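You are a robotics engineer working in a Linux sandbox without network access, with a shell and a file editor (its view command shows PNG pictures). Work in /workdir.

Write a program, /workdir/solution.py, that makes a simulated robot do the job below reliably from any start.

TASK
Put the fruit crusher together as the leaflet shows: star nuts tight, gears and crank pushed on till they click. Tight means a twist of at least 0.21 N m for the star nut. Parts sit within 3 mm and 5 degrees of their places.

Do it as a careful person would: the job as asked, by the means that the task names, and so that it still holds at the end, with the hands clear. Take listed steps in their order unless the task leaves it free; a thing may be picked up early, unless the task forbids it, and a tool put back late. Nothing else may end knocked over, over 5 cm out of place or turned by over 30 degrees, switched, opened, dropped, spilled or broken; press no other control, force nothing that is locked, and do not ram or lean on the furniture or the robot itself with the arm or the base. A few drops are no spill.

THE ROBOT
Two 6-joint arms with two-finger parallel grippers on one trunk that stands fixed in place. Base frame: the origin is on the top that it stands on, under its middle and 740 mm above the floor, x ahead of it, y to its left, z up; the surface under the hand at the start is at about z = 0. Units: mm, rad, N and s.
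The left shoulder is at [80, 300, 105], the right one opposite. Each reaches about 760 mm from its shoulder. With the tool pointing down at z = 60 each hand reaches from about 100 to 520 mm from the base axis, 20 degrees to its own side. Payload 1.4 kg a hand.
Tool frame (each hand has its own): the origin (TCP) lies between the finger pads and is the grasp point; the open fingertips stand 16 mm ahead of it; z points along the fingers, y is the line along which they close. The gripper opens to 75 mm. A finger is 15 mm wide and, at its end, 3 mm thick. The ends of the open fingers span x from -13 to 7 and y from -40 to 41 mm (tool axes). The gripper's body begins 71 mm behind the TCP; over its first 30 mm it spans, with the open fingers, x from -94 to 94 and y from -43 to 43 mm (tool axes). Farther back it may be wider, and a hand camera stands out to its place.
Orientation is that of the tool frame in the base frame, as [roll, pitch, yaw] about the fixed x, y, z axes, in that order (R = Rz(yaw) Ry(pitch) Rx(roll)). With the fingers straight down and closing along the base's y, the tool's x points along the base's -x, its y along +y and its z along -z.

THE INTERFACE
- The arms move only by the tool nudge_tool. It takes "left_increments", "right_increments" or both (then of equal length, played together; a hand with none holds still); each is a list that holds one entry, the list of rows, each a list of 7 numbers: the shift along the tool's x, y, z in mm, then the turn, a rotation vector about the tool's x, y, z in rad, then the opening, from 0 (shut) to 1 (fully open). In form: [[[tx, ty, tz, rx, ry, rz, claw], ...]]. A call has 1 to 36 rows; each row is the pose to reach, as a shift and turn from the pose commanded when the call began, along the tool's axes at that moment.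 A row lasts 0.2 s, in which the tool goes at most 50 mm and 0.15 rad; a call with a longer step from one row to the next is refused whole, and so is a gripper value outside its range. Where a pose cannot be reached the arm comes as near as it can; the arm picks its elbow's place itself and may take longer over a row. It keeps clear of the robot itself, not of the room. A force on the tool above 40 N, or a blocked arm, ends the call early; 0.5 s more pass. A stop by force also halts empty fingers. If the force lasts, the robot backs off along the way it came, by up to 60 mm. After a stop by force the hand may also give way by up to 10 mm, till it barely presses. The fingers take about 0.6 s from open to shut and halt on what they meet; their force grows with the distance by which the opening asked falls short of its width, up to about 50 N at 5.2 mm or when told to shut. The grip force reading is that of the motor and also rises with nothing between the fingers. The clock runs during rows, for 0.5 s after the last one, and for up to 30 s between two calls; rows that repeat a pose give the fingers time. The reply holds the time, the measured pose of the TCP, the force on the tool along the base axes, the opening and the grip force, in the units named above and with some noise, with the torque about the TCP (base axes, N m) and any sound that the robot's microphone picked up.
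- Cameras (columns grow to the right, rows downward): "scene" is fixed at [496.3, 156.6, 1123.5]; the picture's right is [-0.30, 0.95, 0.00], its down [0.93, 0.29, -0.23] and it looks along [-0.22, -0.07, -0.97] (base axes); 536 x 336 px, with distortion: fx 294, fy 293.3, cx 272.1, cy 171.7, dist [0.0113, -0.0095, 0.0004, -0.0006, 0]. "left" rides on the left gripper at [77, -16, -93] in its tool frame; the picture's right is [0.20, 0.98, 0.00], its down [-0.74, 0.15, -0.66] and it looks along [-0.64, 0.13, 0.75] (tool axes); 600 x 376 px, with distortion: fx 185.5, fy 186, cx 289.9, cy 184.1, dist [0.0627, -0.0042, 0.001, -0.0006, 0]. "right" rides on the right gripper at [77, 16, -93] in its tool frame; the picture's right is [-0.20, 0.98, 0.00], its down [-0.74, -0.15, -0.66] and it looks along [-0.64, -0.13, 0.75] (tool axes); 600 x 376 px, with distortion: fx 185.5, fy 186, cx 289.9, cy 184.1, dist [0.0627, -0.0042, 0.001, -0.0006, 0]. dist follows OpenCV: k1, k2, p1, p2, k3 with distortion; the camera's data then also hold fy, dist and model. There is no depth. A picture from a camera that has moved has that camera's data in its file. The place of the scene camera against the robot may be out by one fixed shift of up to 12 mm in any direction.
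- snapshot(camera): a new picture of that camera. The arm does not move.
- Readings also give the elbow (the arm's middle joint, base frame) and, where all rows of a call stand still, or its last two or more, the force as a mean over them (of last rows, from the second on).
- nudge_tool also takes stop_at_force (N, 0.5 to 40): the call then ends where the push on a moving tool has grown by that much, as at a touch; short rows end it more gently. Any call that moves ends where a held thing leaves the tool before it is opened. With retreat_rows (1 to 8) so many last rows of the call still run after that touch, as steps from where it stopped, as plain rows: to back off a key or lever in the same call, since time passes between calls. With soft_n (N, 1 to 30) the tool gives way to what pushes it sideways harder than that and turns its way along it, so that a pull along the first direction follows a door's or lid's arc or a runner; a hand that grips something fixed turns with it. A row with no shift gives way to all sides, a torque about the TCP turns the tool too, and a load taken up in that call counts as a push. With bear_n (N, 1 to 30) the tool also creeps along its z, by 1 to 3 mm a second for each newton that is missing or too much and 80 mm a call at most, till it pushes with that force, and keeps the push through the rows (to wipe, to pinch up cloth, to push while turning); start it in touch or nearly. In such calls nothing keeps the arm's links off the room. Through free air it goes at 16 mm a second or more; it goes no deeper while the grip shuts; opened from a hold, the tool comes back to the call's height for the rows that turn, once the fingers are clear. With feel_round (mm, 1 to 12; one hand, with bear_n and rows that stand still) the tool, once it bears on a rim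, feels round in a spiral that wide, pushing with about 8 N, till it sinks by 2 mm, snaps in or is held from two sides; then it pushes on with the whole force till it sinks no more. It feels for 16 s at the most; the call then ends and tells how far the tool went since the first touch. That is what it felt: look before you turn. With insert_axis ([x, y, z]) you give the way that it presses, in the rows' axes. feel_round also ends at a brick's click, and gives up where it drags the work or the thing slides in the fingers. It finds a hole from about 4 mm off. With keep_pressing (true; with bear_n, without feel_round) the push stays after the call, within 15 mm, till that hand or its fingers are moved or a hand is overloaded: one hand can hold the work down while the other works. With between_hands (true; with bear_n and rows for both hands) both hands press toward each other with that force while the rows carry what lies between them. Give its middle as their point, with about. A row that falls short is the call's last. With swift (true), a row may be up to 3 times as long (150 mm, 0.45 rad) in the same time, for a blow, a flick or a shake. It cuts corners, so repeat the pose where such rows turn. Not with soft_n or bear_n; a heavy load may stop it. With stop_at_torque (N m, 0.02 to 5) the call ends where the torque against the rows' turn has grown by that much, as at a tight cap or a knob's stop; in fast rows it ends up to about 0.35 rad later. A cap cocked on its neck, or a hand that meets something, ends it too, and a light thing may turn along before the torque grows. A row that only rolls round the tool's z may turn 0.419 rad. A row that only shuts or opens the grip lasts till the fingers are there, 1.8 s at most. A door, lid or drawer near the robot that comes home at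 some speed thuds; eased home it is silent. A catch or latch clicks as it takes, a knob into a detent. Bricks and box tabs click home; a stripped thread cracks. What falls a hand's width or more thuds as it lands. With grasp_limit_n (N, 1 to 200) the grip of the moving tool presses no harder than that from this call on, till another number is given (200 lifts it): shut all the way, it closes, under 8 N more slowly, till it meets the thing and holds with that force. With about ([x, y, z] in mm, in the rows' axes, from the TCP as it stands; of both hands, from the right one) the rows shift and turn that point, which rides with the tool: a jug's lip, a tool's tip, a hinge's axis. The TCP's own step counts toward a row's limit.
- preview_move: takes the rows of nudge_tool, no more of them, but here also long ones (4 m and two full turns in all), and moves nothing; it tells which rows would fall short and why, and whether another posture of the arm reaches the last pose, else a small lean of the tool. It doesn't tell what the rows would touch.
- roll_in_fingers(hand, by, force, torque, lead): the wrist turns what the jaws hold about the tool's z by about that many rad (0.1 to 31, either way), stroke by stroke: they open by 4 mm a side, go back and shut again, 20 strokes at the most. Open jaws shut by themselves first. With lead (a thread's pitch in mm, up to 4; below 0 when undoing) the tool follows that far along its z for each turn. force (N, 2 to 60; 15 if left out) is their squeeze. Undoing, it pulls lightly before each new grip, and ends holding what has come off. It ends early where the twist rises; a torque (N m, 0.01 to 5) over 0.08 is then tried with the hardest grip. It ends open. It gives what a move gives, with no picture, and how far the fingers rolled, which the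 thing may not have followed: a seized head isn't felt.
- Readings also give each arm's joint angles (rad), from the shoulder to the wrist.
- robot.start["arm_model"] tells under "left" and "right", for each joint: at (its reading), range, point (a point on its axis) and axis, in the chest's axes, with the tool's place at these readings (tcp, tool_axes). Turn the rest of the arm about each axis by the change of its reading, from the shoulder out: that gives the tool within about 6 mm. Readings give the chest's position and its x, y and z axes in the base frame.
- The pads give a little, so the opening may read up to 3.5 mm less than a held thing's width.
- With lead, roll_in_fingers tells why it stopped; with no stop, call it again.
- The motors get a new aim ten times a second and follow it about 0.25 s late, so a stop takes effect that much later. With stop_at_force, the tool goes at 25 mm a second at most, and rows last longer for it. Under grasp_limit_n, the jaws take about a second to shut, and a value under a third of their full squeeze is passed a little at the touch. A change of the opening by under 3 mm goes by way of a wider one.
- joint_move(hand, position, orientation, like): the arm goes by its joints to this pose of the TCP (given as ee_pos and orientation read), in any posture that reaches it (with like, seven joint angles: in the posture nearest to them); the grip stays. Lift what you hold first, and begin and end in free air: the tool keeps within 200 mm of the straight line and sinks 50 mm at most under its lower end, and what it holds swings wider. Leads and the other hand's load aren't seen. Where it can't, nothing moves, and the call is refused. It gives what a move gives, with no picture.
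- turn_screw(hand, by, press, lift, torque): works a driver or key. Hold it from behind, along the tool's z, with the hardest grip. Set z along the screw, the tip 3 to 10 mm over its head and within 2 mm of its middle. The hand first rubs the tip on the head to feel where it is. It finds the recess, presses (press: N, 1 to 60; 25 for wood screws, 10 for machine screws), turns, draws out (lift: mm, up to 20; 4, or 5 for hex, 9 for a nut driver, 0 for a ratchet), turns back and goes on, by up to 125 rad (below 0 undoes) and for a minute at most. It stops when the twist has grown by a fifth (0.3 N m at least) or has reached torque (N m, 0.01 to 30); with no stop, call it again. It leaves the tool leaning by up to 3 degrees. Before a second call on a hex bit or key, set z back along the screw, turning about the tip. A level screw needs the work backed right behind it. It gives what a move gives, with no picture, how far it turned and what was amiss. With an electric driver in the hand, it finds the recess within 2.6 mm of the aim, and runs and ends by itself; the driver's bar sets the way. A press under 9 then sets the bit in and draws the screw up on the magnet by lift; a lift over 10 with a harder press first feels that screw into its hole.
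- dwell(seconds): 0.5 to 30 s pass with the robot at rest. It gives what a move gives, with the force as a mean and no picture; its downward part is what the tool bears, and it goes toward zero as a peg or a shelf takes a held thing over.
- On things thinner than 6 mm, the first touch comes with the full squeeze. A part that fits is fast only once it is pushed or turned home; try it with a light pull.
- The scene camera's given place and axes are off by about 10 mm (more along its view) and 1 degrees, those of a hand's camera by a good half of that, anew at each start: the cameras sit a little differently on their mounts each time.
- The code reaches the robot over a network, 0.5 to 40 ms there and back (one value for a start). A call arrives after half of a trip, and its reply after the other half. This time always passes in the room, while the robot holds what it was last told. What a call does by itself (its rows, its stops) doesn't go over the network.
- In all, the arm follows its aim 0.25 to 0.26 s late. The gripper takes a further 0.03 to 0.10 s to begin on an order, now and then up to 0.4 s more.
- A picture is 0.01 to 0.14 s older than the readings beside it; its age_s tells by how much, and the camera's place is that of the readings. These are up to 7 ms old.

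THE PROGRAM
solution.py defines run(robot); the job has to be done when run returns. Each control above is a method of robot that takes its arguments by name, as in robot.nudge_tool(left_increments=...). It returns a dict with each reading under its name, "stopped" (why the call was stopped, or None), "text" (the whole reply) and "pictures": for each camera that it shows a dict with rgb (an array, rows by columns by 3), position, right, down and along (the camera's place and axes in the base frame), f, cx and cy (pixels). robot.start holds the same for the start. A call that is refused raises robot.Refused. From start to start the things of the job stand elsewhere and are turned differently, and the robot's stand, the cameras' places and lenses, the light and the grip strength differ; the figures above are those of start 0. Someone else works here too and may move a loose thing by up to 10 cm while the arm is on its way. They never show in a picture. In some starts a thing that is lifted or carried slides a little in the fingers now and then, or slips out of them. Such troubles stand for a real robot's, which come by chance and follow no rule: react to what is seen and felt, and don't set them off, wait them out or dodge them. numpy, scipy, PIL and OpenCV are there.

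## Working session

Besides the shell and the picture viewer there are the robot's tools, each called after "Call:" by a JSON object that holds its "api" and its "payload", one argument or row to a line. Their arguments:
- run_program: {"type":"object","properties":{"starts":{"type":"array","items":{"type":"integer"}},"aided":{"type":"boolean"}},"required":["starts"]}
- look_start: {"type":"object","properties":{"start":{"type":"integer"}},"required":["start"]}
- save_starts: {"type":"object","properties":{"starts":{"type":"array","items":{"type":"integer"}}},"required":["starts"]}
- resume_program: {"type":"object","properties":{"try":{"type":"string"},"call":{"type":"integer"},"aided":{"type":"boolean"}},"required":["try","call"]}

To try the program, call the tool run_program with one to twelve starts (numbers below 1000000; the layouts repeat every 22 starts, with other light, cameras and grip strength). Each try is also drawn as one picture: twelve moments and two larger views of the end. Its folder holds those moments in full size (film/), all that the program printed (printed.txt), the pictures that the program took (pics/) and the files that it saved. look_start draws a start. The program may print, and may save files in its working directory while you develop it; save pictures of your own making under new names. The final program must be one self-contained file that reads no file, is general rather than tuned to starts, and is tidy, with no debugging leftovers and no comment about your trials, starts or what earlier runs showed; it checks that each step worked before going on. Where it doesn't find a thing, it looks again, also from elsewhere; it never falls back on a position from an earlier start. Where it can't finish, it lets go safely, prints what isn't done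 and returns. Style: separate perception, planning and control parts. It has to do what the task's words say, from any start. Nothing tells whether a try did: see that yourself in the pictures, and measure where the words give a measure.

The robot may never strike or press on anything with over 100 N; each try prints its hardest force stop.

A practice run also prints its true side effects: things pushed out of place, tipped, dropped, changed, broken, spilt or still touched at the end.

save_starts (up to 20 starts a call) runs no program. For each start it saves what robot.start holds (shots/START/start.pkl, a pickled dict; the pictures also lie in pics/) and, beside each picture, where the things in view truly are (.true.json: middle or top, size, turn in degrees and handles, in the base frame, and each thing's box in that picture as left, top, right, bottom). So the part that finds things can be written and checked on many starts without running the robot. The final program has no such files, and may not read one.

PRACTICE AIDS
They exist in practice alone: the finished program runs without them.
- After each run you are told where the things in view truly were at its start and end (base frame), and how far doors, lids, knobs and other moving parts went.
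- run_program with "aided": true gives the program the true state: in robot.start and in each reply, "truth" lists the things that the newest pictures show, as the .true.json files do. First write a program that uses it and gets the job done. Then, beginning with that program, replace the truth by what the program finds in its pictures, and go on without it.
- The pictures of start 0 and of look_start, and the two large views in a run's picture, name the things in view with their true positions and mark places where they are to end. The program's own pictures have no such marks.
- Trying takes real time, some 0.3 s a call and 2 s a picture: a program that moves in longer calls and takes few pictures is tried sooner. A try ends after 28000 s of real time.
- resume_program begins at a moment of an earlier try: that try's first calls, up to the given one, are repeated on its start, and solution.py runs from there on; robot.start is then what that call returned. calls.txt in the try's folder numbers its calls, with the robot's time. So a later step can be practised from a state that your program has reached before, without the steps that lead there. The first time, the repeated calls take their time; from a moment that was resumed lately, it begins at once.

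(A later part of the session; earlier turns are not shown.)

```bash
cd /workdir; cat src/m_arms.py src/n_handling.py src/o_mounting.py src/p_scout.py src/q_job.py
```

```text
# ======================================================================
# Control I: moving the soft arms
# ======================================================================

STIFFNESS = np.array([80, 80, 80, 10, 10, 10]) * 1e3
FRICTION_LAG = np.array([4.5, 12, 9, 7, 7.5, 6.5]) * 1e-3
OWN_DROOP = np.array([0, -2.5, 0, 0, 0, 0]) * 1e-3
PARKED = np.array([-0.5, -0.3, 1.6, 1.3, PI / 2, 0])


def motor_angles(reply, hand):
    """The joint readings, refined by the finer reading of the tool's place."""
    angles = np.array(reply[hand.name + "_joint angles"])[[0, 1, 3, 4, 5, 6]]
    jacobian = tool_jacobian(hand.side, angles)[:3]
    miss = np.array(reply[hand.name + "_ee_pos"]) - forward(hand.side, angles)[:3, 3]
    return angles + jacobian.T @ np.linalg.solve(jacobian @ jacobian.T + 1e5 * np.eye(3), miss)


def play(arms, aims, **options):
    """Runs each of the arms through its aims, a row for each, all in step; returns the last reply."""
    sides, pace = [arm.hand.side for arm in arms], 2.8 if "swift" in options else 1.0
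    stops = [np.array([arm.aim for arm in arms]), *np.clip(np.stack(aims, 1), JOINT_LOW + 0.005, JOINT_HIGH - 0.005)]
    rows = []
    for last, aim in zip(stops, stops[1:]):
        strides = [np.divide(difference(forward(side, a), forward(side, b)), (44, 0.13)) for side, a, b in zip(sides, last, aim)]
        rows += list(np.linspace(last, aim, int(np.max(strides) / pace) + 2)[1:])
    rows = np.array(rows)
    while len(rows):
        twists = np.array([[to_twist(t) for t in inverse(forward(side, arm.aim)) @ forward(side, rows[:36, k])]
                           for k, (arm, side) in enumerate(zip(arms, sides))])
        count = (np.maximum.accumulate(np.linalg.norm(twists[..., 3:], axis=2).max(0)) < 2.6).sum()
        reply = arms[0].robot.nudge_tool(**{arm.hand.name + "_increments": [[[*twist.tolist(), arm.opening] for twist in own[:count]]]
                                            for arm, own in zip(arms, twists)}, **options)
        arms[0].on_reply(reply)
        astray = reply["stopped"] or "out of reach" in reply["text"] or "bear_n" in options
        for arm, aim in zip(arms, rows[count - 1]):
            arm.aim, arm.aim_is_sure = (arm.hand.motors, False) if astray else (aim, arm.aim_is_sure)
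        rows = [] if astray else rows[count:]
    return reply


class Arm:
    """Commands one arm. The aim is what its joints are told; they trail it by their friction and their load."""

    def __init__(self, robot, hand, on_reply):
        self.robot, self.hand, self.on_reply = robot, hand, on_reply
        self.direction, self.droop, self.opening = np.zeros(6), OWN_DROOP.copy(), 1.0
        self.read(robot.start)
        self.aim, self.aim_is_sure = hand.motors, False

    def read(self, reply):
        self.hand.read(motor_angles(reply, self.hand), self.direction)
        self.hand.gap = reply[self.hand.name + "_finger_gap"]

    def make_aim_sure(self):
        """After a stop the robot sets the aim by itself; this sets it to a known one. Needs free air."""
        if not self.aim_is_sure:
            aim = np.clip(self.hand.motors, JOINT_LOW + 0.02, JOINT_HIGH - 0.02)
            tool = forward(self.hand.side, aim)
            self.on_reply(self.robot.joint_move(
                hand=self.hand.name, position=tool[:3, 3].tolist(),
                orientation=Rotation.from_matrix(tool[:3, :3]).as_euler("xyz").tolist()))
            self.aim, self.aim_is_sure = aim, True

    def play(self, aims, **options):
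        return play([self], [aims], **options)

    def give(self, motors, force, point, torque=(0, 0, 0)):
        """How far the aim must lie beyond the joints for the hand to press with a force at a point, and a torque."""
        wrench = np.r_[force, np.cross(point, force) + torque]
        return wrench @ adjoint(self.hand.base) @ joint_screws(self.hand.side, motors + self.hand.errors) / STIFFNESS

    def unloaded(self, motors):
        """The aim at which the joints rest at these angles with no pull on them."""
        held = self.hand.held
        if not held:
            return motors + self.droop
        middle = apply(self.hand.tool_at(motors) @ held.local, held.shape.middle)
        return motors + self.droop + self.give(motors, held.kind.weight * Z, middle)

    def lead(self, path):
        """The aims that draw the joints along the path against their friction."""
        aims, last = [], self.hand.motors.copy()
        for motors in path:
            moving = np.abs(motors - last) > 0.002
            self.direction = np.where(moving, np.sign(motors - last), self.direction)
            last = np.where(moving, motors, last)
            aims.append(self.unloaded(motors) + FRICTION_LAG * self.direction)
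        return aims

    def glide(self, path, **options):
        """Follows the path through free air."""
        aims = self.lead(path)
        if self.play(aims + aims[-1:], **options)["stopped"]:
            raise Setback(f"the {self.hand.name} arm was stopped on its way")

    def travel(self, stops):
        """Goes through the stops by its joints, easing into the last."""
        self.make_aim_sure()
        path, last = [], self.hand.motors
        for stop in stops:
            path += list(np.linspace(last, stop, int(sweep(last, stop) / (40 if self.hand.held else 55)) + 2)[1:])
            last = stop
        before = path[-2] if len(path) > 1 else self.hand.motors
        self.glide(path[:-1] + [before + share * (last - before) for share in (0.7, 0.92, 1.0)])

    def joints_for(self, tools):
        path = self.hand.motors_for(np.array(tools))
        if not ((path > JOINT_LOW - 0.02) & (path < JOINT_HIGH + 0.02)).all():
            raise Setback(f"the {self.hand.name} arm cannot reach that far")
        return path

    def straight(self, tool, step):
        """Joint angles along the straight line from where the tool is to this pose."""
        start = self.hand.tool.pose
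        distance, angle = difference(start, tool)
        count = int(max(distance / step, angle / 0.08)) + 1
        return self.joints_for([between(start, tool, (k + 1) / count) for k in range(count)])

    def line(self, tool, step=10.0):
        self.glide(self.straight(tool, step))

    def pressing(self, path, force, point, torque=(0, 0, 0), begin=0.0):
        """The aims for the path while a force at a point, given in the tool's axes, builds up from a share of it."""
        count = int((1 - begin) * norm(force) / 4) + 1
        path = list(path) + [path[-1]] * max(count - len(path), 0)
        shares = np.minimum(begin + (1 - begin) * np.arange(1, len(path) + 1) / count, 1)
        return [aim + share * self.give(motors, force, apply(self.hand.tool_at(motors), point), torque)
                for aim, motors, share in zip(self.lead(path), path, shares)]

    def press(self, path, force, point, torque=(0, 0, 0), begin=0.0):
        aims = self.pressing(path, force, point, torque, begin)
        return self.play(aims + aims[-1:])

    def relax(self):
        """Eases the aim back to where the joints are, so that the hand presses on nothing."""
        aim = self.unloaded(self.hand.motors)
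        self.play(np.linspace(self.aim, aim, int(sweep(self.aim, aim) / 15) + 2)[1:])

    def settle(self, tool, tolerance=1.2, tries=4, point=(0, 0, 10), free=np.zeros(3)):
        """Corrects until the point, given in the tool's axes, is within the tolerance, but for the free direction.

        Returns by how much it still misses.
        """
        for count in range(tries + 1):
            miss = apply(tool, point) - apply(self.hand.tool.pose, point)
            aside = miss - 0.8 * free * (miss @ free)
            if count == tries or norm(aside) < tolerance and difference(tool, self.hand.tool.pose)[1] < 0.8 * DEG:
                return norm(aside)
            wanted = self.straight(moved(tool, aside - miss), np.inf)[-1]
            error, rest = wanted - self.hand.motors, self.unloaded(wanted)
            moving, onward = np.abs(error) > 0.0018, np.sign(error) == self.direction
            self.direction = np.where(moving, np.sign(error), self.direction)
            aim = np.where(moving, np.where(onward, self.aim + error, rest + FRICTION_LAG * self.direction), self.aim)
            slack = FRICTION_LAG * [2, 2, 2, 4, 4, 4] + (0.0 if self.aim_is_sure else 0.02)
            self.play([np.clip(aim, rest - slack, rest + slack)] * 2)

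    def set_gap(self, gap, **options):
        self.opening = float(np.clip(gap / FULL_GAP, 0, 1))
        self.play([self.aim] * 2, **options)
# ======================================================================
# Control II: looking, taking, carrying and putting down
# ======================================================================

class Missing(Setback):
    """A part is not where it was believed to be."""

    def __init__(self, part, message):
        super().__init__(f"the {part.kind.name} {message}")
        self.part = part


class Handler:
    def __init__(self, robot):
        self.robot, self.world = robot, World()
        self.arms = {hand: Arm(robot, hand, self.read) for hand in self.world.hands}
        self.eyes = Eyes(robot, self.world)

    def read(self, reply):
        for arm in self.arms.values():
            arm.read(reply)

    def go(self, hand, motors, gap=FULL_GAP):
        """Moves through free air; empty fingers open to the gap on the way."""
        arm = self.arms[hand]
        if not np.isfinite(motors).all():
            raise Setback(f"the {hand.name} arm cannot reach that far")
        stops = Space(self.world, hand).route(hand.motors, motors, hand.gap if hand.held else gap, hand.held)
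        if not hand.held:
            arm.opening = min(gap / FULL_GAP, 1.0)
        arm.travel(stops)

    def park(self, hand):
        if sweep(hand.motors, PARKED) > 60:
            self.go(hand, PARKED)

    def look(self, hand):
        """Takes a picture and learns from it where the frame is."""
        picture, frame = self.eyes.picture(hand), self.world.frame
        self.eyes.follow(picture, frame)
        return picture

    def watch(self, hand, part):
        """Takes a picture and learns from it where the part is."""
        if hand.held is part:
            if hand.gap < hand.grip.width - 6:
                raise Missing(part, "has left the fingers")
            self.world.belief.loosen(part, part.about_parent(spread((0.4, 0.02, 0.4), (0.1, 1.0, 0.1))))
            slack = part.about_parent(spread((5, 0.3, 5), (2, 14, 2)))
        else:
            slack = part.about_middle(part.pose, spread((7, 7, 1), (3, 3, 12)))
        if not self.eyes.follow(self.look(hand), part, slack):
            raise Missing(part, "is not seen in the hand" if hand.held is part else "is not where it was")

    def check_steady(self, part, before, millimetres, degrees):
        """Plans no longer hold if the part lies too far from where it lay before, in its parent's axes."""
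        distance, angle = difference(before @ shift(*part.shape.middle), part.local @ shift(*part.shape.middle))
        if distance > millimetres or angle > degrees * DEG:
            raise Setback(f"the {part.kind.name} lies {distance:.0f} mm and {angle / DEG:.0f} degrees from where it did")

    def reach(self, hop, part, hold):
        """Brings the open fingers round the part; hold is the tool's pose in its axes."""
        hand, arm, planned = hop.hand, self.arms[hop.hand], part.local
        self.park(self.world.other(hand))
        self.go(hand, hand.motors_for(part.pose @ hold @ shift(z=-BACK_OFF)), hop.grip.width + 2 * hop.pick_play)
        self.watch(hand, part)
        self.check_steady(part, planned, 6, 12)
        poised = part.pose @ hold @ shift(z=4 - BACK_OFF)
        if arm.settle(poised, 2.5, 2, free=poised[:3, 2]) > 5:
            raise Setback(f"the {hand.name} hand does not get in line with the {part.kind.name}")
        arm.line(part.pose @ hold @ shift(z=-12))
        self.watch(hand, part)
        arm.line(part.pose @ hold, 5)
        if arm.settle(part.pose @ hold) > 4:
            raise Setback(f"the {hand.name} hand does not get round the {part.kind.name}")

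    def take(self, hop, part):
        """Grips the part and lifts it."""
        hand, arm = hop.hand, self.arms[hop.hand]
        hold = inverse(part.pose) @ hop.source @ hop.grip.tool
        self.reach(hop, part, hold)
        arm.set_gap(0, grasp_limit_n=200)
        if abs(hand.gap + 1.0 - hop.grip.width) > 4:
            raise Setback(f"the fingers closed to {hand.gap:.0f} mm on the {part.kind.name}")
        x, _, z, _, pitch, _ = to_twist(inverse(hand.tool.pose) @ part.pose @ hold)
        part.put(hand.tool, hand.tool.pose @ shift(x, 0, z) @ rot_y(pitch) @ inverse(hop.grip.tool), np.zeros((6, 6)))
        self.world.belief.loosen(part, part.about_parent(spread((1.2, 0.4, 1.2), (1.2, 2.5, 1.2))))
        hand.held, hand.grip = part, hop.grip
        arm.line(moved(hand.tool.pose, LIFT * Z))
        self.watch(hand, part)

    def carry(self, hand, target):
        """Brings what the hand holds to a pose in free air."""
        part, gripped = hand.held, hand.held.local
        self.park(self.world.other(hand))
        self.go(hand, hand.motors_for(target @ inverse(gripped)))
        self.watch(hand, part)
        self.check_steady(part, gripped, 3 + part.shape.radius / 20, 6)

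    def let_go(self, hand, play, placed, covariance, parent=None):
        """Opens the fingers a little and draws them back; the part is expected to end at placed."""
        part, arm = hand.held, self.arms[hand]
        part.put(parent, placed, part.about_middle(placed, covariance))
        hand.held = None
        arm.set_gap(hand.gap + 2 + 2 * play)
        arm.line(hand.tool.pose @ shift(z=-BACK_OFF), 8)
        self.watch(hand, part)

    def set_down(self, hop):
        """Leaves the part on the board, to take it up in another way."""
        hand, arm, part = hop.hand, self.arms[hop.hand], hop.hand.held
        self.carry(hand, moved(hop.target, LIFT * Z))
        arm.line(moved(hop.target, 6 * Z) @ inverse(part.local), 8)
        arm.line(moved(hop.target, -3 * Z) @ inverse(part.local), 3)
        arm.relax()
        self.let_go(hand, hop.drop_play, part.kind.at_rest(part.pose, BOARD_TOP), spread((3, 3, 0.5), (1.5, 1.5, 8)))

    def back_off(self, hand):
        """Gets a hand out of whatever it may be touching."""
        arm = self.arms[hand]
        arm.relax()
        if not hand.held and arm.opening == 0:
            arm.set_gap(hand.gap + 10)
        if Space(self.world, hand).free(hand.motors[None], hand.gap, hand.held)[0] < 12:
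            way = moved(hand.tool.pose, 25 * Z) if hand.held else hand.tool.pose @ shift(z=-25)
            if hand.room(hand.motors_for(way)) > -0.02:
                arm.line(way, 8)
# ======================================================================
# Control III: bringing a part onto its seat
# ======================================================================

class Fitting:
    """Lowers the part that a hand holds onto its seat."""

    BITE = 4.0

    def __init__(self, handler, hop, seat):
        self.handler, self.seat, self.play, self.frame = handler, seat, hop.drop_play, handler.world.frame
        self.hand, self.arm, self.part = hop.hand, handler.arms[hop.hand], hop.hand.held
        self.goal = inverse(self.frame.pose) @ hop.target
        self.spare = (self.goal - seat.local)[:3, 3] @ seat.outward

    @property
    def outward(self):
        return self.frame.pose[:3, :3] @ self.seat.outward

    @property
    def out(self):
        """How far the part still has to go."""
        return (inverse(self.frame.pose) @ self.part.pose - self.seat.local)[:3, 3] @ self.seat.outward

    def target(self, out):
        """The part's pose when it is that far out of its seat."""
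        return self.frame.pose @ moved(self.goal, (out - self.spare) * self.seat.outward)

    def tool(self, out):
        return self.target(out) @ inverse(self.part.local)

    def look(self):
        self.handler.watch(self.hand, self.part)

    def push(self, out, force, step):
        return self.arm.press(self.arm.straight(self.tool(out), step), -force * self.outward, self.part.local[:3, 3])

    def approach(self):
        self.handler.carry(self.hand, self.target(self.seat.travel + 20))

    def align(self):
        self.arm.line(self.tool(self.seat.travel + HOVER), 6)
        self.look()
        self.arm.settle(self.tool(self.seat.travel + HOVER - 1), 0.8, 3, self.part.local[:3, 3], self.outward)

    def feel(self):
        axis = self.hand.tool.pose[:3, :3].T @ -self.outward
        self.arm.play([self.arm.aim] * 3, bear_n=5, feel_round=3, insert_axis=axis.tolist())

    def withdraw(self):
        self.arm.line(self.tool(self.seat.travel + 12), 4)
        self.arm.make_aim_sure()

    def enter(self):
        """Gets the part past the rim of its seat, feeling round for the way in if need be."""
        for _ in range(3):
            self.align()
            self.push(self.seat.travel - 2 * self.BITE, 1, 2)
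            if self.out > self.seat.travel - self.BITE:
                self.feel()
            if self.out < self.seat.travel - self.BITE:
                return
            self.withdraw()
            self.look()
        raise Setback(f"the {self.seat.name} does not go in")

    def bring_home(self):
        self.push(self.spare - 2, 2 * (self.spare < 1), 5)
        self.arm.relax()

    def release(self):
        turns = self.frame.pose @ self.seat.local @ self.part.kind.symmetries
        seated = max(turns, key=lambda t: np.trace(t[:3, :3].T @ self.part.pose[:3, :3]))
        self.seat.part = self.part
        self.handler.let_go(self.hand, self.play, seated, spread(1.2, 1.5), self.frame)

    def run(self):
        self.approach()
        self.enter()
        self.bring_home()
        self.release()


class DishFitting(Fitting):
    def enter(self):
        self.align()
        self.arm.line(self.tool(20), 12)
        self.look()


FITTINGS = {DISH: DishFitting}
class Scout:
    def __init__(self, handler):
        self.handler = handler

    def find(self, parts):
        pass
# ======================================================================
# The job
# ======================================================================

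class Job:
    def __init__(self, robot):
        self.robot, self.handler, self.seats = robot, Handler(robot), leaflet()
        self.world = self.handler.world
        self.parts = [self.world.add(seat.kind) for seat in self.seats]
        self.planner, self.scout = Planner(self.world), Scout(self.handler)

    def choose(self, seat):
        """The part for the seat, and its next carry."""
        used = [other.part for other in self.seats]
        spare = [part for part in self.parts if part.kind is seat.kind and part not in used]
        spare = [part for part in spare if self.world.holder(part)] or spare
        self.scout.find(spare)
        options, trouble = [], Setback(f"the {seat.name} is nowhere to be seen")
        for part in (part for part in spare if part.known):
            try:
                options.append((self.planner.next_hop(part, seat), part))
            except Setback as setback:
                trouble = setback
        if not options:
            raise trouble
        return min(options, key=lambda option: option[0].cost)

    def advance(self, seat):
        hop, part = self.choose(seat)
        if not hop.hand.held:
            self.handler.take(hop, part)
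        elif hop.final:
            FITTINGS.get(seat.kind, Fitting)(self.handler, hop, seat).run()
        else:
            self.handler.set_down(hop)

    def recover(self, setback):
        print(setback)
        if isinstance(setback, Missing):
            part, hand = setback.part, self.world.holder(setback.part)
            if hand:
                hand.held = None
            for seat in self.seats:
                seat.part = None if seat.part is part else seat.part
            part.put(None, part.pose, np.zeros((6, 6)))
            part.known = False
        for hand in self.world.hands:
            if sweep(hand.motors, PARKED) > 60:
                self.handler.back_off(hand)

    def fill(self, seat):
        for _ in range(20):
            if seat.part:
                return True
            try:
                self.advance(seat)
            except Setback as setback:
                self.recover(setback)
        return False
```

```bash
cd /workdir; cat dev/harness.py dev/x2.py dev/mock.py dev/build.py dev/load.py dev/ed.py dev/ov.py dev/rp.py
```

```text
# ---------------------------------------------------------------- development harness
import pickle, time, traceback, os
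np.set_printoptions(precision=1, suppress=True, linewidth=200)
LOGF = None
def log(*a):
    global LOGF
    if LOGF is None: LOGF = open('log.txt', 'w')
    print(f'{CLOCK[0]:6.1f}', *a, file=LOGF, flush=True)
CLOCK = [0.0]; COUNT = {'calls': 0, 'pics': 0}; TRUTH = [None]
class Spy:
    def __init__(s, robot): s.robot = robot; s.start = robot.start; s.Refused = robot.Refused; s.f = open('replies.pkl', 'wb'); pickle.dump(('start', {}, robot.start), s.f); s.last = robot.start
    def __getattr__(s, name):
        def call(**kw):
            r = getattr(s.robot, name)(**kw); COUNT['calls'] += 1
            if name == 'snapshot': COUNT['pics'] += 1; TRUTH[0] = r.get('truth')
            else: s.last = r
            CLOCK[0] = r.get('clock', CLOCK[0])
            keep = dict(r)
            if 'pictures' in r: keep['pictures'] = {k: dict(p, rgb=cv2.imencode('.png', p['rgb'], [cv2.IMWRITE_PNG_COMPRESSION, 1])[1]) for k, p in r['pictures'].items()}
            pickle.dump((name, kw, keep), s.f); s.f.flush()
            odd = [l for l in r['text'].split('\n') if not l.startswith(('clock', 'left', 'right', 'chest', 'taken'))]
            if odd or r['stopped']: log(f"   #{COUNT['calls']} {name}:", r['stopped'], *odd)
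            return r
        return call
def tw(a, b): return to_twist(inverse(a) @ b) * [1, 1, 1, 1 / DEG, 1 / DEG, 1 / DEG]
def overlay(picture, shape, placed, covers, name, text):
    c = Contour(picture, shape, placed, covers, 1200)
    mid = c.pixels.mean(0) if len(c.pixels) else picture.size / 2
    half = int(np.clip(1.25 * np.abs(c.pixels - mid).max() if len(c.pixels) else 200, 30, 200)); sc = 160 / half
    M = np.array([[sc, 0, 160 - sc * mid[0]], [0, sc, 160 - sc * mid[1]]])
    im = cv2.warpAffine(((picture.image / 255).clip(0, 1) ** .65 * 255).astype(np.uint8)[:, :, ::-1].copy(), M, (320, 320), flags=cv2.INTER_CUBIC)
    for p in c.pixels @ M[:, :2].T + M[:, 2]: cv2.circle(im, (int(p[0] + .5), int(p[1] + .5)), 0, (255, 255, 0), -1)
    cv2.putText(im, text, (3, 14), 0, .45, (0, 255, 255), 1); os.makedirs('ov', exist_ok=True); cv2.imwrite(f'ov/{name}.jpg', im)
_follow = Eyes.follow; _sight = Eyes.sight; SIGHTS = []
def sight(self, *a, **k): SIGHTS.append(_sight(self, *a, **k)); return SIGHTS[-1]
def follow(self, picture, thing, *a, **k):
    m = shift(*thing.shape.middle); e = thing.pose @ m; cam = picture.pose; SIGHTS.clear(); seen = _follow(self, picture, thing, *a, **k)
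    s = max(SIGHTS, key=lambda s: s.score + .07 * (s is SIGHTS[0]))
    if s.length > 0:
        n = thing.kind.name.split()[-1]; d = cam @ s.placed @ m
        log(f"   p{COUNT['pics']} {n} e{s.edges:.2f} t{s.tint:.2f} sh{s.share:.2f} len{s.length:.0f} d", d[:3, 3] - e[:3, 3], rotation_vector(d @ inverse(e)) / DEG, '' if s is SIGHTS[0] else f'WIDE from {SIGHTS[0].score:.2f}', '' if seen else 'UNSEEN')
        overlay(picture, thing.shape, s.placed, self.covers(picture, thing), f"{COUNT['pics']:03d}_{n}", f"p{COUNT['pics']} {n} {s.edges:.2f} {s.tint:.2f}")
    return seen
Eyes.sight = sight; Eyes.follow = follow
KN = {'pulp dish': DISH, 'bearing': BEARING, 'long-shafted roller': WHITE_ROLLER, 'short-shafted roller': BLACK_ROLLER, 'hopper': HOPPER, 'star nut': NUT, 'white gear': WHITE_GEAR, 'black gear': BLACK_GEAR, 'crank': CRANK}
def pose_from_truth(t):
    n = t['name']; k = KN[n]; c = t['centre']; yaw = t['yaw'] * DEG; tilt = t['tilt']; R = rot_z(yaw)
    if 'roller' in n: R = R @ rot_x(-PI / 2)
    elif n in ('pulp dish', 'hopper'): R = R @ rot_z(-PI / 2)
    elif n == 'crank': R = R @ (rot_y(14 * DEG) if tilt < 45 else rot_x(PI / 2))
    elif n == 'bearing' and tilt > 45: R = R @ (rot_y(PI / 2) if t['foot_top_z'][1] - t['foot_top_z'][0] < 21 else rot_x(PI / 2))
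    elif n == 'star nut': R = R @ rot_x(tilt * DEG) @ rot_z(.19)
    elif 'gear' in n: R = rot_y(tilt * DEG * (1 if c[0] > 330 else -1)) @ R
    return moved(R, np.array(c) - apply(R, k.shape.middle))
def truth_near(thing):
    c = [t for t in TRUTH[0] or [] if KN.get(t['name']) is thing.kind]
    if not c: return None
    t = min(c, key=lambda t: norm(t['centre'] - thing.middle)); f = [x['centre'] for x in TRUTH[0] if x['name'] == 'crusher frame']
    return (np.array(t['centre']) - (f[0] if f else 0) + ([0, 0, 58] if f else 0), t['yaw'], t['tilt'])
def put_truth(p, t):
    T = pose_from_truth(t); flat = t['tilt'] in (0, 90, 180)
    p.put(None, T, p.about_middle(T, spread((1.5, 1.5, .3 if flat else 1.5), (.3, .3, 3) if flat else 4)))
def aided_find(S, parts):
    H = S.handler; W = H.world
    for p in parts:
        for cam in ('scene', 'left', 'right'):
            if p.known: break
            H.robot.snapshot(camera=cam)
            c = [t for t in TRUTH[0] if KN.get(t['name']) is p.kind and all(norm(o.middle - t['centre']) > 15 for o in W.things if o.known and o.kind is p.kind)]
            if c: put_truth(p, c[0]); log('aided find', c[0])
def aided_start(J, truth):
    H = J.handler; W = H.world; tr = {t['name']: t for t in truth}; F = tr['crusher frame']['centre']; Scout.find = aided_find
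    W.board.put(None, shift(*tr['crusher board']['centre'][:2], 12), spread((2, 2, .01), (.01, .01, .2))); W.frame.put(None, shift(F[0], F[1], 12), spread((.3, .3, .05), (.03, .03, .1)))
    for t in truth:
        if t['name'] in KN: put_truth([p for p in J.parts if p.kind is KN[t['name']] and not p.known][0], t)
    for hand in W.hands:
        H.park(W.other(hand)); pic = H.eyes.picture(hand); log('fingers', H.eyes.find_own_fingers(hand, pic).score)
        for toward in ((-.3, hand.side, 1.2), (-1, .2 * hand.side, 1.5), (.2, .5 * hand.side, 1.5)):
            q = view_for(Space(W, hand), apply(W.frame.pose, (0, 0, 70)), (200, 260), toward=toward, through=W.frame)
            H.go(hand, q); H.look(hand)
def short_trace():
    import sys; t, e, tb = sys.exc_info(); return ' > '.join(f'{f.name}:{f.lineno}' for f in traceback.extract_tb(tb)[1:]) + f' {t.__name__} {e}'
def guarded(main):
    def run(robot):
        t0 = time.process_time()
        try: main(Spy(robot))
        except Exception: print(short_trace()); log(traceback.format_exc())
        print(f"clock {CLOCK[0]:.0f} cpu {time.process_time() - t0:.0f}", COUNT)
    return run
# ---- checkpoints for resume_program
def _statics():
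    S = {}
    for n, v in list(globals().items()):
        if isinstance(v, (type, Kind, Shape)): S[n] = v
        if isinstance(v, Kind):
            S[n + '.shape'] = v.shape
            for i, g in enumerate(v.grips): S[f'{n}.g{i}'] = g
    return S
def save_state(name, robot, obj):
    ids = {id(v): n for n, v in _statics().items()}; ids[id(robot)] = 'robot'
    class P(pickle.Pickler):
        def persistent_id(s, o): return ids.get(id(o))
    with open(f'state_{name}.pkl', 'wb') as f: P(f).dump(obj)
    log('STATE', name, 'call', COUNT['calls'])
def load_state(path, robot):
    S = _statics(); S['robot'] = robot
    class U(pickle.Unpickler):
        def persistent_load(s, n): return S[n]
    return U(open(path, 'rb')).load()
def traced(cls, names, say):
    for n in names:
        def make(f, n):
            def g(self, *a, **k):
                r = f(self, *a, **k); log(f' {n}', *[x for x in a if isinstance(x, (int, float))], *say(self)); return r
            return g
        if n in vars(cls): setattr(cls, n, make(vars(cls)[n], n))
def fit_say(F):
    r = F.handler.robot.last; n = F.hand.name
    return (inverse(F.frame.pose) @ F.part.pose)[:3, 3] - F.seat.local[:3, 3], rotation_vector(inverse(F.frame.pose) @ F.part.pose @ inverse(F.goal)) / DEG, 'F', np.array(r[n + '_wrist_force']), 'gap', F.hand.gap, truth_near(F.part)
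def fit_say(F):
    r = F.handler.robot.last; n = F.hand.name
    return (inverse(F.frame.pose) @ F.part.pose)[:3, 3] - F.seat.local[:3, 3], rotation_vector(inverse(F.frame.pose) @ F.part.pose @ inverse(F.goal)) / DEG, 'F', np.array(r[n + '_wrist_force']), 'gap', F.hand.gap, truth_near(F.part)
for c in [v for v in list(globals().values()) if isinstance(v, type) and issubclass(v, Fitting)]: traced(c, 'look push align feel enter bring_home release'.split(), fit_say)
_choose = Job.choose; _recover = Job.recover; _take = Handler.take; _settle = Arm.settle
def choose(J, seat):
    hop, part = _choose(J, seat); T = hop.target @ hop.grip.tool
    log('==', seat.name, hop.hand.name, 'held' if hop.hand.held else 'lies', part.middle, 'grip', hop.grip.tool[:3, 2], hop.grip.tool[:3, 3], 'final' if hop.final else 'rest', T[:3, 3], T[:3, 2], round(hop.cost, 1)); return hop, part
def recover(J, e): log('!! SETBACK', e, short_trace()); _recover(J, e)
def take(H, hop, part): _take(H, hop, part); log(' took gap', hop.hand.gap, 'inhand', tw(inverse(hop.grip.tool), part.local), truth_near(part))
def settle(A, *a, **k):
    n = COUNT['calls']; m = _settle(A, *a, **k); log(f'   settle {m:.1f} in', COUNT['calls'] - n); return m
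Job.choose = choose; Job.recover = recover; Handler.take = take; Arm.settle = settle
def main(robot):
    J = Job(robot); aided_start(J, robot.start['truth'])
    for i, seat in enumerate(J.seats[:8]):
        if not J.fill(seat): print('gave up', i); return
        save_state(i, robot, J)
run = guarded(main)
# crash test: perfect arms, perception bypassed.  python dev/mock.py 13
import sys,pickle,json,os,numpy as np
G={'__name__':'sol'};sys.modules['sol']=type(sys)('sol');G=sys.modules['sol'].__dict__
exec(compile(open('/workdir/solution.py').read(),'/workdir/solution.py','exec'),G);globals().update({k:v for k,v in G.items() if not k.startswith('__')})
WORLD=[None];_init=World.__init__
def init(s): _init(s);WORLD[0]=s
World.__init__=init
G['fit_shape']=lambda picture,shape,expected,*a,**k: Sighting(expected,np.diag([10,10,10,1e4,1e4,1e4.__float__()]),np.zeros(6),.8,.8,.8,200.)
G['overlay']=lambda *a:None
for v in G.values():
    if isinstance(v,Kind): v.weight=0
class Mock:
    class Refused(Exception): pass
    def __init__(s,n):
        s.start=pickle.load(open(f'/workdir/shots/{n}/start.pkl','rb'));s.start['truth']=json.load(open(f'/workdir/shots/{n}/pics/000_scene.true.json'))['things']
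        s.C={h:pose(Rotation.from_euler('xyz',s.start[h+'_orientation']).as_matrix(),s.start[h+'_ee_pos']) for h in SIDES};s.t=0;s.q={h:backward(SIDES[h],s.C[h]) for h in SIDES};s.gap={h:75. for h in SIDES};s.op={h:1. for h in SIDES}
    def read(s):
        r={k:v for k,v in s.start.items() if k!='pictures'};r.update(stopped=None,text='clock',clock=s.t)
        for h in SIDES:
            r[h+'_ee_pos']=forward(SIDES[h],s.q[h])[:3,3].tolist();r[h+'_joint angles']=np.insert(s.q[h],2,0).tolist();r[h+'_finger_gap']=s.gap[h]
        return r
    def joint_move(s,hand,position,orientation): s.C[hand]=pose(Rotation.from_euler('xyz',orientation).as_matrix(),position);s.t+=1;return s.read()
    def dwell(s,seconds): s.t+=seconds;return s.read()
    def snapshot(s,camera): return {'pictures':{camera:s.start['pictures'][camera]},'text':'taken','stopped':None,'truth':s.start['truth']}
    def nudge_tool(s,**kw):
        for h in SIDES:
            if h+'_increments' not in kw: continue
            rows=kw[h+'_increments'][0];assert len(rows)<=36;P=np.eye(4)
            for r in rows:
                D=from_twist(np.array(r[:6]));d,a=difference(P,D);k=3 if kw.get('swift') else 1;assert d<=50*k and a<=.15*k and 0<=r[6]<=1,'step';P=D
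                q=backward(SIDES[h],s.C[h]@D);assert ((q>JOINT_LOW)&(q<JOINT_HIGH)).all(),('reach',q)
                s.q[h]=np.clip(s.q[h],q-OWN_DROOP-FRICTION_LAG,q-OWN_DROOP+FRICTION_LAG)
            s.C[h]=s.C[h]@P;s.t+=.2*len(rows)+.5
            if r[6]>0: s.gap[h]=75*r[6]
            elif s.op[h]>0:
                hand=[x for x in WORLD[0].hands if x.name==h][0];T=hand.tool.pose
                c=[(difference(T,t.pose@S@g.tool),g.width) for t in WORLD[0].things if t.known and t.kind.grips and norm(t.middle-T[:3,3])<130 for S in t.kind.symmetries for g in t.kind.grips]
                s.gap[h]=max(min(c,key=lambda x:x[0][0]+50*x[0][1])[1]-1.5,0) if c else 0
            s.op[h]=r[6]
        return s.read()
os.makedirs('/tmp/mock',exist_ok=True);os.chdir('/tmp/mock')
for n in sys.argv[1:]: G['run'](Mock(int(n)))
# python dev/build.py [experiment.py]  -> solution.py
import glob,sys
s='\n\n'.join(open(f).read().strip('\n')+'\n' for f in sorted(glob.glob('/workdir/src/[a-y]_*.py')))
if len(sys.argv)>1: s+=open('/workdir/dev/harness.py').read()+open(sys.argv[1]).read()
open('/workdir/solution.py','w').write(s)
import glob,sys,pickle,time,json,os
_src=''.join(open(f).read() for f in sorted(glob.glob('/workdir/src/[a-y]_*.py')))
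open('/tmp/sol_all.py','w').write(_src)
exec(compile(_src,'/tmp/sol_all.py','exec'))
sys.path.insert(0,'/workdir/dev')
from mont import montage,gam
np.set_printoptions(precision=2,suppress=True,linewidth=200)
def sub(f,a,b):
    f='/workdir/'+f;s=open(f).read();assert s.count(a)==1,(f,s.count(a),a);open(f,'w').write(s.replace(a,b))
def cut(f,a,b,new):
    f='/workdir/'+f;s=open(f).read();assert s.count(a)==1,(f,s.count(a),a);i=s.index(a);j=s.index(b,i) if b else len(s);open(f,'w').write(s[:i]+new+s[j:])
# python dev/ov.py cols run:pattern ...   montage of overlays
import sys,glob,cv2
from mont import montage
fs=[]
for a in sys.argv[2:]:
    r,p=a.split(':')
    for q in p.split(','): fs+=sorted(glob.glob(f'/workdir/runs/{r}/ov/{q}*.jpg'))
print(len(fs));montage([cv2.imread(f) for f in fs[:24]],int(sys.argv[1]))
# replies of a run:  from rp import *;  R=replies('010_start8')
from load import *
def replies(run):
    f=open(f'/workdir/runs/{run}/replies.pkl','rb');R=[]
    while True:
        try: R.append(pickle.load(f))
        except EOFError: return R
def shot(r):
    k,p=list(r['pictures'].items())[0];p=dict(p)
    if p['rgb'].ndim<3: p['rgb']=cv2.imdecode(p['rgb'],1)
    return k,p
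def show(R,a,b):
    for i in range(a,min(b,len(R))):
        n,kw,r=R[i]
        if n=='snapshot': print(i,'pic',kw['camera']);continue
        h=kw.get('hand') or [k for k in kw if 'incr' in k][0].split('_')[0]
        print(i,n[:5],h[0],len(kw.get(h+'_increments',[[]])[0]),r['clock'],np.array(r[h+'_ee_pos']),np.array(r[h+'_joint angles'])[[0,1,3,4,5,6]],'F',r[h+'_wrist_force'],r[h+'_ft_torque'],r[h+'_finger_gap'],r['stopped'] or '')
if __name__=='__main__': show(replies(sys.argv[1]),int(sys.argv[2]),int(sys.argv[3]))
```

View /workdir/start0/pics/000_scene.png

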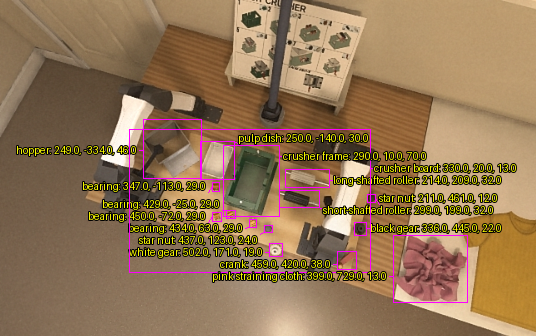

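```bash
cd /workdir; ls runs/013_start8 runs/013_start8/film; cat runs/013_start8/log.txt | cut -c1-200 | tail -120
```

```text
runs/013_start8:
calls.txt
film
film.png
log.txt
ov
pics
printed.txt
replies.pkl
solution.py
state_0.pkl
state_1.pkl
state_2.pkl
state_3.pkl
state_4.pkl
state_5.pkl
state_6.pkl
state_7.pkl

runs/013_start8/film:
00_0s.png
01_24s.png
02_49s.png
03_66s.png
04_91s.png
05_123s.png
06_169s.png
07_205s.png
08_252s.png
09_306s.png
10_386s.png
11_434s.png
 251.7    p38 bearing e0.56 t0.54 sh0.59 len333 d [ 0.7 -0.2 -0.8] [ 0.2  0.7 -0.4]  
 254.2    p39 frame e0.81 t0.72 sh0.37 len1412 d [-0.3  0.7 -0.2] [0.3 0.1 0. ]  
 254.2    p39 bearing e0.55 t0.44 sh0.61 len343 d [ 0.2 -0.1 -0.2] [-0.1  0.2 -0.3]  
 254.2  look [ 0.2 -0.5 40. ] [-0.1  0.1 -0.1] F [4.9 3.5 1.6] gap 16.4 (array([ 20., -55., 127.]), -89.0, 0)
 254.2    settle 0.6 in 0
 254.2  align [ 0.2 -0.5 40. ] [-0.1  0.1 -0.1] F [4.9 3.5 1.6] gap 16.4 (array([ 20., -55., 127.]), -89.0, 0)
 257.4  push 27.299999999999997 1 2 [-0.3 -1.2 34.4] [ 0.5 -0.6 -0.1] F [4.6 3.6 6.8] gap 16.4 (array([ 20., -55., 127.]), -89.0, 0)
 273.4    #141 nudge_tool: stopped in row 3 (right hand): it sank and bears again, or is held from two sides; the commanded pose is now the measured one the right tool went since the first touch: [2.8
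 273.4  feel [ 3.3 -1.4 12.4] [ 1.6 -1.9 -0.7] F [ 0.7 -0.3 -1. ] gap 16.4 (array([ 20., -55., 127.]), -89.0, 0)
 273.4  enter [ 3.3 -1.4 12.4] [ 1.6 -1.9 -0.7] F [ 0.7 -0.3 -1. ] gap 16.4 (array([ 20., -55., 127.]), -89.0, 0)
 274.8  push -2.0 5 [ 1.9 -0.9 -0.5] [-0.2 -0.5 -0. ] F [ 1.7 -0.4  4.5] gap 16.4 (array([ 20., -55., 127.]), -89.0, 0)
 275.5  bring_home [ 3.1 -1.3  0.1] [ 0.  -0.6 -0.3] F [ 1.4  0.5 -1. ] gap 16.4 (array([ 20., -55., 127.]), -89.0, 0)
 278.4    p40 frame e0.84 t0.68 sh0.38 len1380 d [ 0.2  0.3 -0.1] [0.2 0.  0.1]  
 278.4    p40 bearing e0.85 t0.59 sh0.46 len200 d [ 1.1 -1.3 -0.9] [-2.1  1.3 -0.3]  
 278.4  release [ 0.4 -1.8 -0.5] [-1.9  1.  -0.3] F [4.1 4.  1.5] gap 25.4 (array([ 22., -56.,  87.]), -90.0, 0)
 278.4 STATE 3 call 146
 278.4 == bearing left lies [432.  34.  29.] grip [ 0.  -0.3 -1. ] [ 0.  -6.2 27.2] final [274.3 -46.1 108.3] [ 0.3 -0.  -1. ] 7.3
 288.1    p41 frame e0.72 t0.56 sh0.28 len1566 d [-1.5  2.2  0.1] [ 0.1 -0.1 -0.1]  
 288.1    p41 bearing e0.73 t0.64 sh0.90 len300 d [ 0.1 -0.5 -0.4] [-0.1  0.1  0.3]  
 290.3    settle 1.7 in 2
 291.4    p42 frame e0.73 t0.58 sh0.32 len2224 d [-0.   0.5  0.9] [ 0.2 -0.2  0. ]  
 291.4    p42 bearing e0.79 t0.76 sh0.89 len344 d [ 0.4  0.1 -0.3] [-0.1  0.  -0.2]  
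 295.6    settle 1.1 in 3
 298.3    p43 frame e0.69 t0.53 sh0.29 len1602 d [-1.1 -0.1  1.3] [-0.1  0.3  0.1]  
 298.3    p43 bearing e0.75 t0.65 sh0.47 len220 d [ 0.2  0.5 -2. ] [ 0.4  0.2 -0.4]  
 298.3  took gap 16.4 inhand [-0.1  1.2 -0.7  0.2  0.3 -0.3] (array([142.,  24.,  46.]), -42.0, 0)
 298.3 == bearing left held [432.2  34.5  56.6] grip [ 0.  -0.3 -1. ] [ 0.  -7.4 28. ] final [275.5 -46.1 109. ] [ 0.3  0.  -1. ] 5.6
 310.0    p44 frame e0.75 t0.92 sh0.46 len1625 d [1.7 0.  0.4] [ 0.3 -0.1  0. ]  
 310.0    p44 bearing e0.79 t0.66 sh0.48 len224 d [-0.1 -0.1 -0.1] [ 0.2 -0.1 -0.1]  
 311.5    p45 frame e0.81 t0.87 sh0.38 len1488 d [ 0.5 -0.1  0.1] [ 0.3 -0.2 -0. ]  
 311.5    p45 bearing e0.74 t0.74 sh0.48 len221 d [-0.3 -0.1 -0.3] [ 0.   0.5 -0.1]  
 311.5  look [-3.2  1.  36.9] [ 0.1  0.8 -0.4] F [1.6 0.4 2. ] gap 16.4 (array([-24., -55., 124.]), 90.0, 1)
 314.5    settle 1.6 in 3
 314.5  align [-0.6  1.1 34.6] [0.4 0.1 0. ] F [ 1.6  1.7 -0.8] gap 16.4 (array([-24., -55., 124.]), 90.0, 1)
 316.0  push 27.299999999999997 1 2 [-1.5  0.1 23.9] [ 0.4 -0.1 -0.1] F [ 2.5 -4.9  0.8] gap 16.4 (array([-24., -55., 124.]), 90.0, 1)
 316.0  enter [-1.5  0.1 23.9] [ 0.4 -0.1 -0.1] F [ 2.5 -4.9  0.8] gap 16.4 (array([-24., -55., 124.]), 90.0, 1)
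 318.0  push -2.0 5 [-1.6 -0.6 -0. ] [-0.5 -0.6 -0.3] F [ 1.1 -4.7  3.6] gap 16.4 (array([-24., -55., 124.]), 90.0, 1)
 318.7  bring_home [-1.9 -1.1  0.4] [-0.7 -0.8 -0.4] F [ 2.  -5.9  2.7] gap 16.4 (array([-24., -55., 124.]), 90.0, 1)
 321.6    p46 frame e0.82 t0.78 sh0.35 len1434 d [ 0.7 -0.2  0.4] [ 0.1 -0.5 -0.1]  
 321.6    p46 bearing e0.79 t0.42 sh0.65 len239 d [0.2 0.2 0.2] [ 0.7 -0.2  0.2]  
 321.6  release [0.2 0.4 0.1] [ 0.6 -0.2  0.2] F [ 1.   2.6 -4.1] gap 25.4 (array([-22., -56.,  87.]), 90.0, 0)
 321.6 STATE 4 call 175
 321.6 == white roller left lies [214. 209.  32.] grip [ 0.  -1.  -0.3] [0.  6.7 8.9] final [312.   19.  100.7] [ 0.  -0.3 -1. ] 4.2
 326.6    p47 frame e0.79 t0.84 sh0.20 len323 d [-1.9 -1.7 -3.3] [ 0.1  0.1 -0.4]  
 326.6    p47 roller e0.58 t0.42 sh1.00 len640 d [-0.2 -4.1 -0.1] [ 0.3 -0.   0.2]  
 329.9    settle 1.7 in 2
 331.2    p48 frame e0.68 t0.70 sh0.18 len300 d [ 0.  -0.5 -1.2] [0.1 0.5 0. ]  
 331.2    p48 roller e0.60 t0.22 sh0.97 len741 d [0.3 0.1 0.9] [ 0.1 -0.1  0.1]  
 336.9    settle 0.8 in 3
 339.6    p49 frame e0.81 t0.85 sh0.16 len282 d [ 2.2 -0.9  3.9] [-0.4 -0.5  0. ]  
 339.6    p49 roller e0.75 t0.25 sh0.85 len712 d [0.3 0.8 1.3] [ 0.3 -0.2 -0.1]  
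 339.6  took gap 39.4 inhand [-0.2  0.7  1.3 -0.4 -0.  -0.2] (array([-78., 201.,  48.]), 3.0, 90)
 339.6 == white roller left held [209.9 210.5  60.2] grip [ 0.  -1.  -0.3] [0.2 5.9 7.7] final [311.9  17.9  99.9] [-0.  -0.3 -1. ] 4.1
 345.9    p50 frame e0.79 t0.87 sh0.48 len2017 d [-0.6 -0.2 -0.4] [-0.2  0.   0.1]  
 345.9    p50 roller e0.68 t0.23 sh0.85 len713 d [-0.1  0.2  0.3] [ 0.4 -0.4  0.1]  
 348.4    p51 frame e0.79 t0.86 sh0.50 len2220 d [-0.4 -0.1  0.4] [-0.2 -0.1 -0. ]  
 348.4    p51 roller e0.69 t0.25 sh0.83 len694 d [-0.  -0.1 -0. ] [-0.   0.1  0. ]  
 348.4  look [-2.6  0.9 40.2] [ 0.8  0.4 -0.5] F [ 5.2 -5.3  0.2] gap 39.4 (array([ 20.,  23., 123.]), -19.0, 91)
 350.7    settle 0.8 in 1
 350.7  align [-0.3 -0.4 41.2] [ 0.  -0.2 -0.2] F [ 3.8 -4.2 -0.8] gap 39.4 (array([ 20.,  23., 123.]), -19.0, 91)
 352.4  push 32.0 1 2 [-1.3 -1.1 28.3] [-0.   0.3 -0.3] F [ 2.5 -4.7  0.7] gap 39.4 (array([ 20.,  23., 123.]), -19.0, 91)
 352.4  enter [-1.3 -1.1 28.3] [-0.   0.3 -0.3] F [ 2.5 -4.7  0.7] gap 39.4 (array([ 20.,  23., 123.]), -19.0, 91)
 354.6  push -2.000000000000014 5 [-0.5 -1.3  0.6] [-0.3 -0.1 -0.2] F [ 4.6 -6.5  6.9] gap 39.4 (array([ 20.,  23., 123.]), -19.0, 91)
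 355.3  bring_home [-0.8 -2.   0.8] [-0.4 -0.1 -0.3] F [ 0.9 -2.3  0.5] gap 39.4 (array([ 20.,  23., 123.]), -19.0, 91)
 358.1    p52 frame e0.80 t0.89 sh0.56 len2317 d [0.  0.1 0.1] [-0.2 -0.   0.1]  
 358.1    p52 roller e0.64 t0.44 sh0.64 len438 d [-0.4  1.1 -0.7] [0.2 0.2 0.2]  
 358.1  release [-0.3  1.1 -0.7] [0.3 0.  0.3] F [-1.1 -0.4 -2.1] gap 48.4 (array([21., 20., 83.]), 0.0, 90)
 358.1 STATE 5 call 199
 358.1 == black roller left lies [299. 200.  32.] grip [ 0.  -1.  -0.3] [ 0.  10.1  7.8] final [263.   18.  111.7] [ 0.5 -0.3 -0.8] 8.1
 365.1    p53 frame e0.76 t0.93 sh0.12 len235 d [-0.9 -0.9  1.5] [-0.2 -0.1 -0.2]  
 365.1    p53 roller e0.61 t0.56 sh0.99 len571 d [-0.4  1.3 -0.6] [ 0.  -0.   0.6]  
 367.2    settle 0.9 in 1
 368.5    p54 frame e0.77 t0.94 sh0.10 len187 d [-0.8 -0.5  0.9] [-0.1 -0.1 -0.2]  
 368.5    p54 roller e0.61 t0.49 sh0.99 len627 d [ 0.2 -0.1 -0.7] [ 0.2 -0.  -0.1]  
 372.1    settle 0.6 in 1
 375.3    p55 frame e0.81 t0.90 sh0.10 len215 d [-0.4 -0.   0.6] [-0.1 -0.1 -0. ]  
 375.3    p55 roller e0.62 t0.51 sh0.93 len637 d [ 0.4 -2.8 -0.5] [ 1.5 -0.5  0.2]  
 375.3  took gap 39.4 inhand [-0.3  0.  -2.7 -1.3  0.2 -0.3] (array([  7., 191.,  48.]), 12.0, 90)
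 375.3 == black roller left held [296.6 200.7  58.8] grip [ 0.  -1.  -0.3] [ 0.2  9.8 10.7] final [262.9  20.8 111.4] [ 0.5 -0.3 -0.8] 6.7
 381.5    p56 frame e0.73 t0.81 sh0.49 len1718 d [1.  0.  0.7] [0.2 0.  0.1]  
 381.5    p56 roller e0.59 t0.55 sh0.93 len637 d [-0.2  0.2  0.4] [0.2 0.4 0.3]  
 383.9    p57 frame e0.69 t0.78 sh0.50 len1812 d [-0.3 -0.   0. ] [0.1 0.1 0.1]  
 383.9    p57 roller e0.61 t0.54 sh0.93 len637 d [-0.1  0.2  0.2] [0.1 0.2 0.2]  
 383.9  look [-3.3  1.8 41.3] [ 0.6  0.4 -0.5] F [-0.6  0.5 -0.4] gap 39.4 (array([-26.,  15., 124.]), -3.0, 91)
 388.1    settle 0.9 in 3
 388.1  align [-0.3  0.2 39.9] [ 0.2  0.1 -0.1] F [-0.3 -0.3 -0.3] gap 39.4 (array([-26.,  15., 124.]), -3.0, 91)
 389.6  push 32.0 1 2 [-2.2 -1.9 26.9] [-0.5  0.7 -0.6] F [-1.4 -2.5  1.4] gap 39.4 (array([-26.,  15., 124.]), -3.0, 91)
 389.6  enter [-2.2 -1.9 26.9] [-0.5  0.7 -0.6] F [-1.4 -2.5  1.4] gap 39.4 (array([-26.,  15., 124.]), -3.0, 91)
 391.4  push 6.999999344636791 5 [ 0.7 -2.5  8.5] [-1.5 -0.2  0.3] F [ 0.1 -2.   1.8] gap 39.4 (array([-26.,  15., 124.]), -3.0, 91)
 392.1  bring_home [ 0.9 -2.7  8.8] [-1.7 -0.2  0.3] F [ 0.1 -5.2  1.3] gap 39.4 (array([-26.,  15., 124.]), -3.0, 91)
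 395.0    p58 frame e0.80 t0.82 sh0.57 len1728 d [-0.2 -0.7  0.2] [-0.  -0.1  0.1]  
 395.0    p58 roller e0.78 t0.41 sh0.59 len321 d [ 1.1 -0.2 -0.2] [1.8 0.4 0.8]  
 395.0  release [ 1.1 -0.1 -0.4] [1.7 0.  0.8] F [ 1.9  0.  -2.9] gap 48.4 (array([-21.,  10.,  83.]), 0.0, 90)
 395.0 STATE 6 call 222
 395.0 == hopper right lies [ 265. -321.   46.] grip [-0.3 -0.3 -0.9] [ 5.2 64.9 61.6] final [284.9 -54.7 178. ] [ 0.3  0.3 -0.9] 3.8
 405.3    p59 frame e0.83 t0.62 sh0.06 len251 d [1.  0.2 1.4] [ 0.1 -0.1 -0.1]  
 405.3    p59 hopper e0.58 t0.57 sh0.69 len2071 d [-0.6 -0.4  0.7] [ 0.3 -0.2 -0.1]  
 408.0    settle 1.1 in 1
 409.2    p60 frame e0.74 t0.64 sh0.04 len159 d [-0.5  0.1 -0.3] [ 0.  -0.1  0.1]  
 409.2    p60 hopper e0.58 t0.49 sh0.67 len2247 d [0.3 0.  0.1] [ 0.3 -0.2  0.3]  
 412.9    settle 1.0 in 1
 415.4    p61 frame e0.84 t0.78 sh0.03 len104 d [ 0.2 -0.2 -0.2] [-0.1 -0.  -0. ]  
 415.4    p61 hopper e0.58 t0.35 sh0.70 len2377 d [ 0.1  0.5 -0.2] [ 0.3 -0.3  0.3]  
 415.4  took gap 2.7 inhand [ 0.6 -0.7 -0.3 -0.4 -0.2  0.4] (array([ -24., -330.,   65.]), 76.0, 0)
 415.4 == hopper right held [ 265.1 -319.7   76.6] grip [-0.3 -0.3 -0.9] [ 5.2 65.1 62.3] final [284.9 -55.  178.7] [ 0.3  0.3 -0.9] 4.1
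 422.8    p62 frame e0.86 t0.68 sh0.08 len246 d [-1.6  1.4  0. ] [0.2 0.2 0.1]  
 422.8    p62 hopper e0.60 t0.25 sh0.70 len2348 d [-0.4 -0.8  1. ] [-0.6 -0.3 -0.3]  
 425.4    p63 frame e0.87 t0.75 sh0.08 len244 d [-0.1  0.5 -0.2] [ 0.1  0.  -0.2]  
 425.4    p63 hopper e0.61 t0.35 sh0.69 len2352 d [-0.3 -0.3  0.4] [-0.3  0.1 -0.1]  
 425.4  look [-3.3 -1.2 15.6] [-0.6  0.4  0.1] F [ 2.2  2.8 -1.1] gap 2.7 (array([ -3.,   0., 153.]), 90.0, 1)
 427.7    settle 0.3 in 1
 427.7  align [ 0.2 -0.3 15.5] [-0.1 -0.1 -0.1] F [ 1.7  2.7 -1. ] gap 2.7 (array([ -3.,   0., 153.]), 90.0, 1)
 429.7  push 3.700000000000003 1 2 [-0.7 -1.8  2.4] [-0.2 -0.1  0. ] F [2.7 3.1 1. ] gap 2.7 (array([ -3.,   0., 153.]), 90.0, 1)
 429.7  enter [-0.7 -1.8  2.4] [-0.2 -0.1  0. ] F [2.7 3.1 1. ] gap 2.7 (array([ -3.,   0., 153.]), 90.0, 1)
 430.6  push -1.9999999999999858 5 [ 0.9 -1.1  1.4] [-0.1 -0.3  0. ] F [1.3 2.3 6.2] gap 2.7 (array([ -3.,   0., 153.]), 90.0, 1)
 431.5  bring_home [-0.3 -0.3  2.1] [ 0.1 -0.3  0.1] F [ 0.9  0.2 -2. ] gap 2.7 (array([ -3.,   0., 153.]), 90.0, 1)
 434.4    p64 frame e0.89 t0.17 sh0.11 len347 d [-0.2 -0.5 -0.6] [-0.3  0.1 -0.1]  
 434.4    p64 hopper e0.58 t0.44 sh0.80 len2276 d [ 0.5 -0.9  2.1] [ 0.  -0.3  0.2]  
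 434.4  release [ 0.7 -0.7  1.8] [ 0.  -0.3  0.2] F [ 0.   1.2 -3.2] gap 11.7 (array([  1.,   0., 139.]), 90.0, 0)
 434.4 STATE 7 call 244
```

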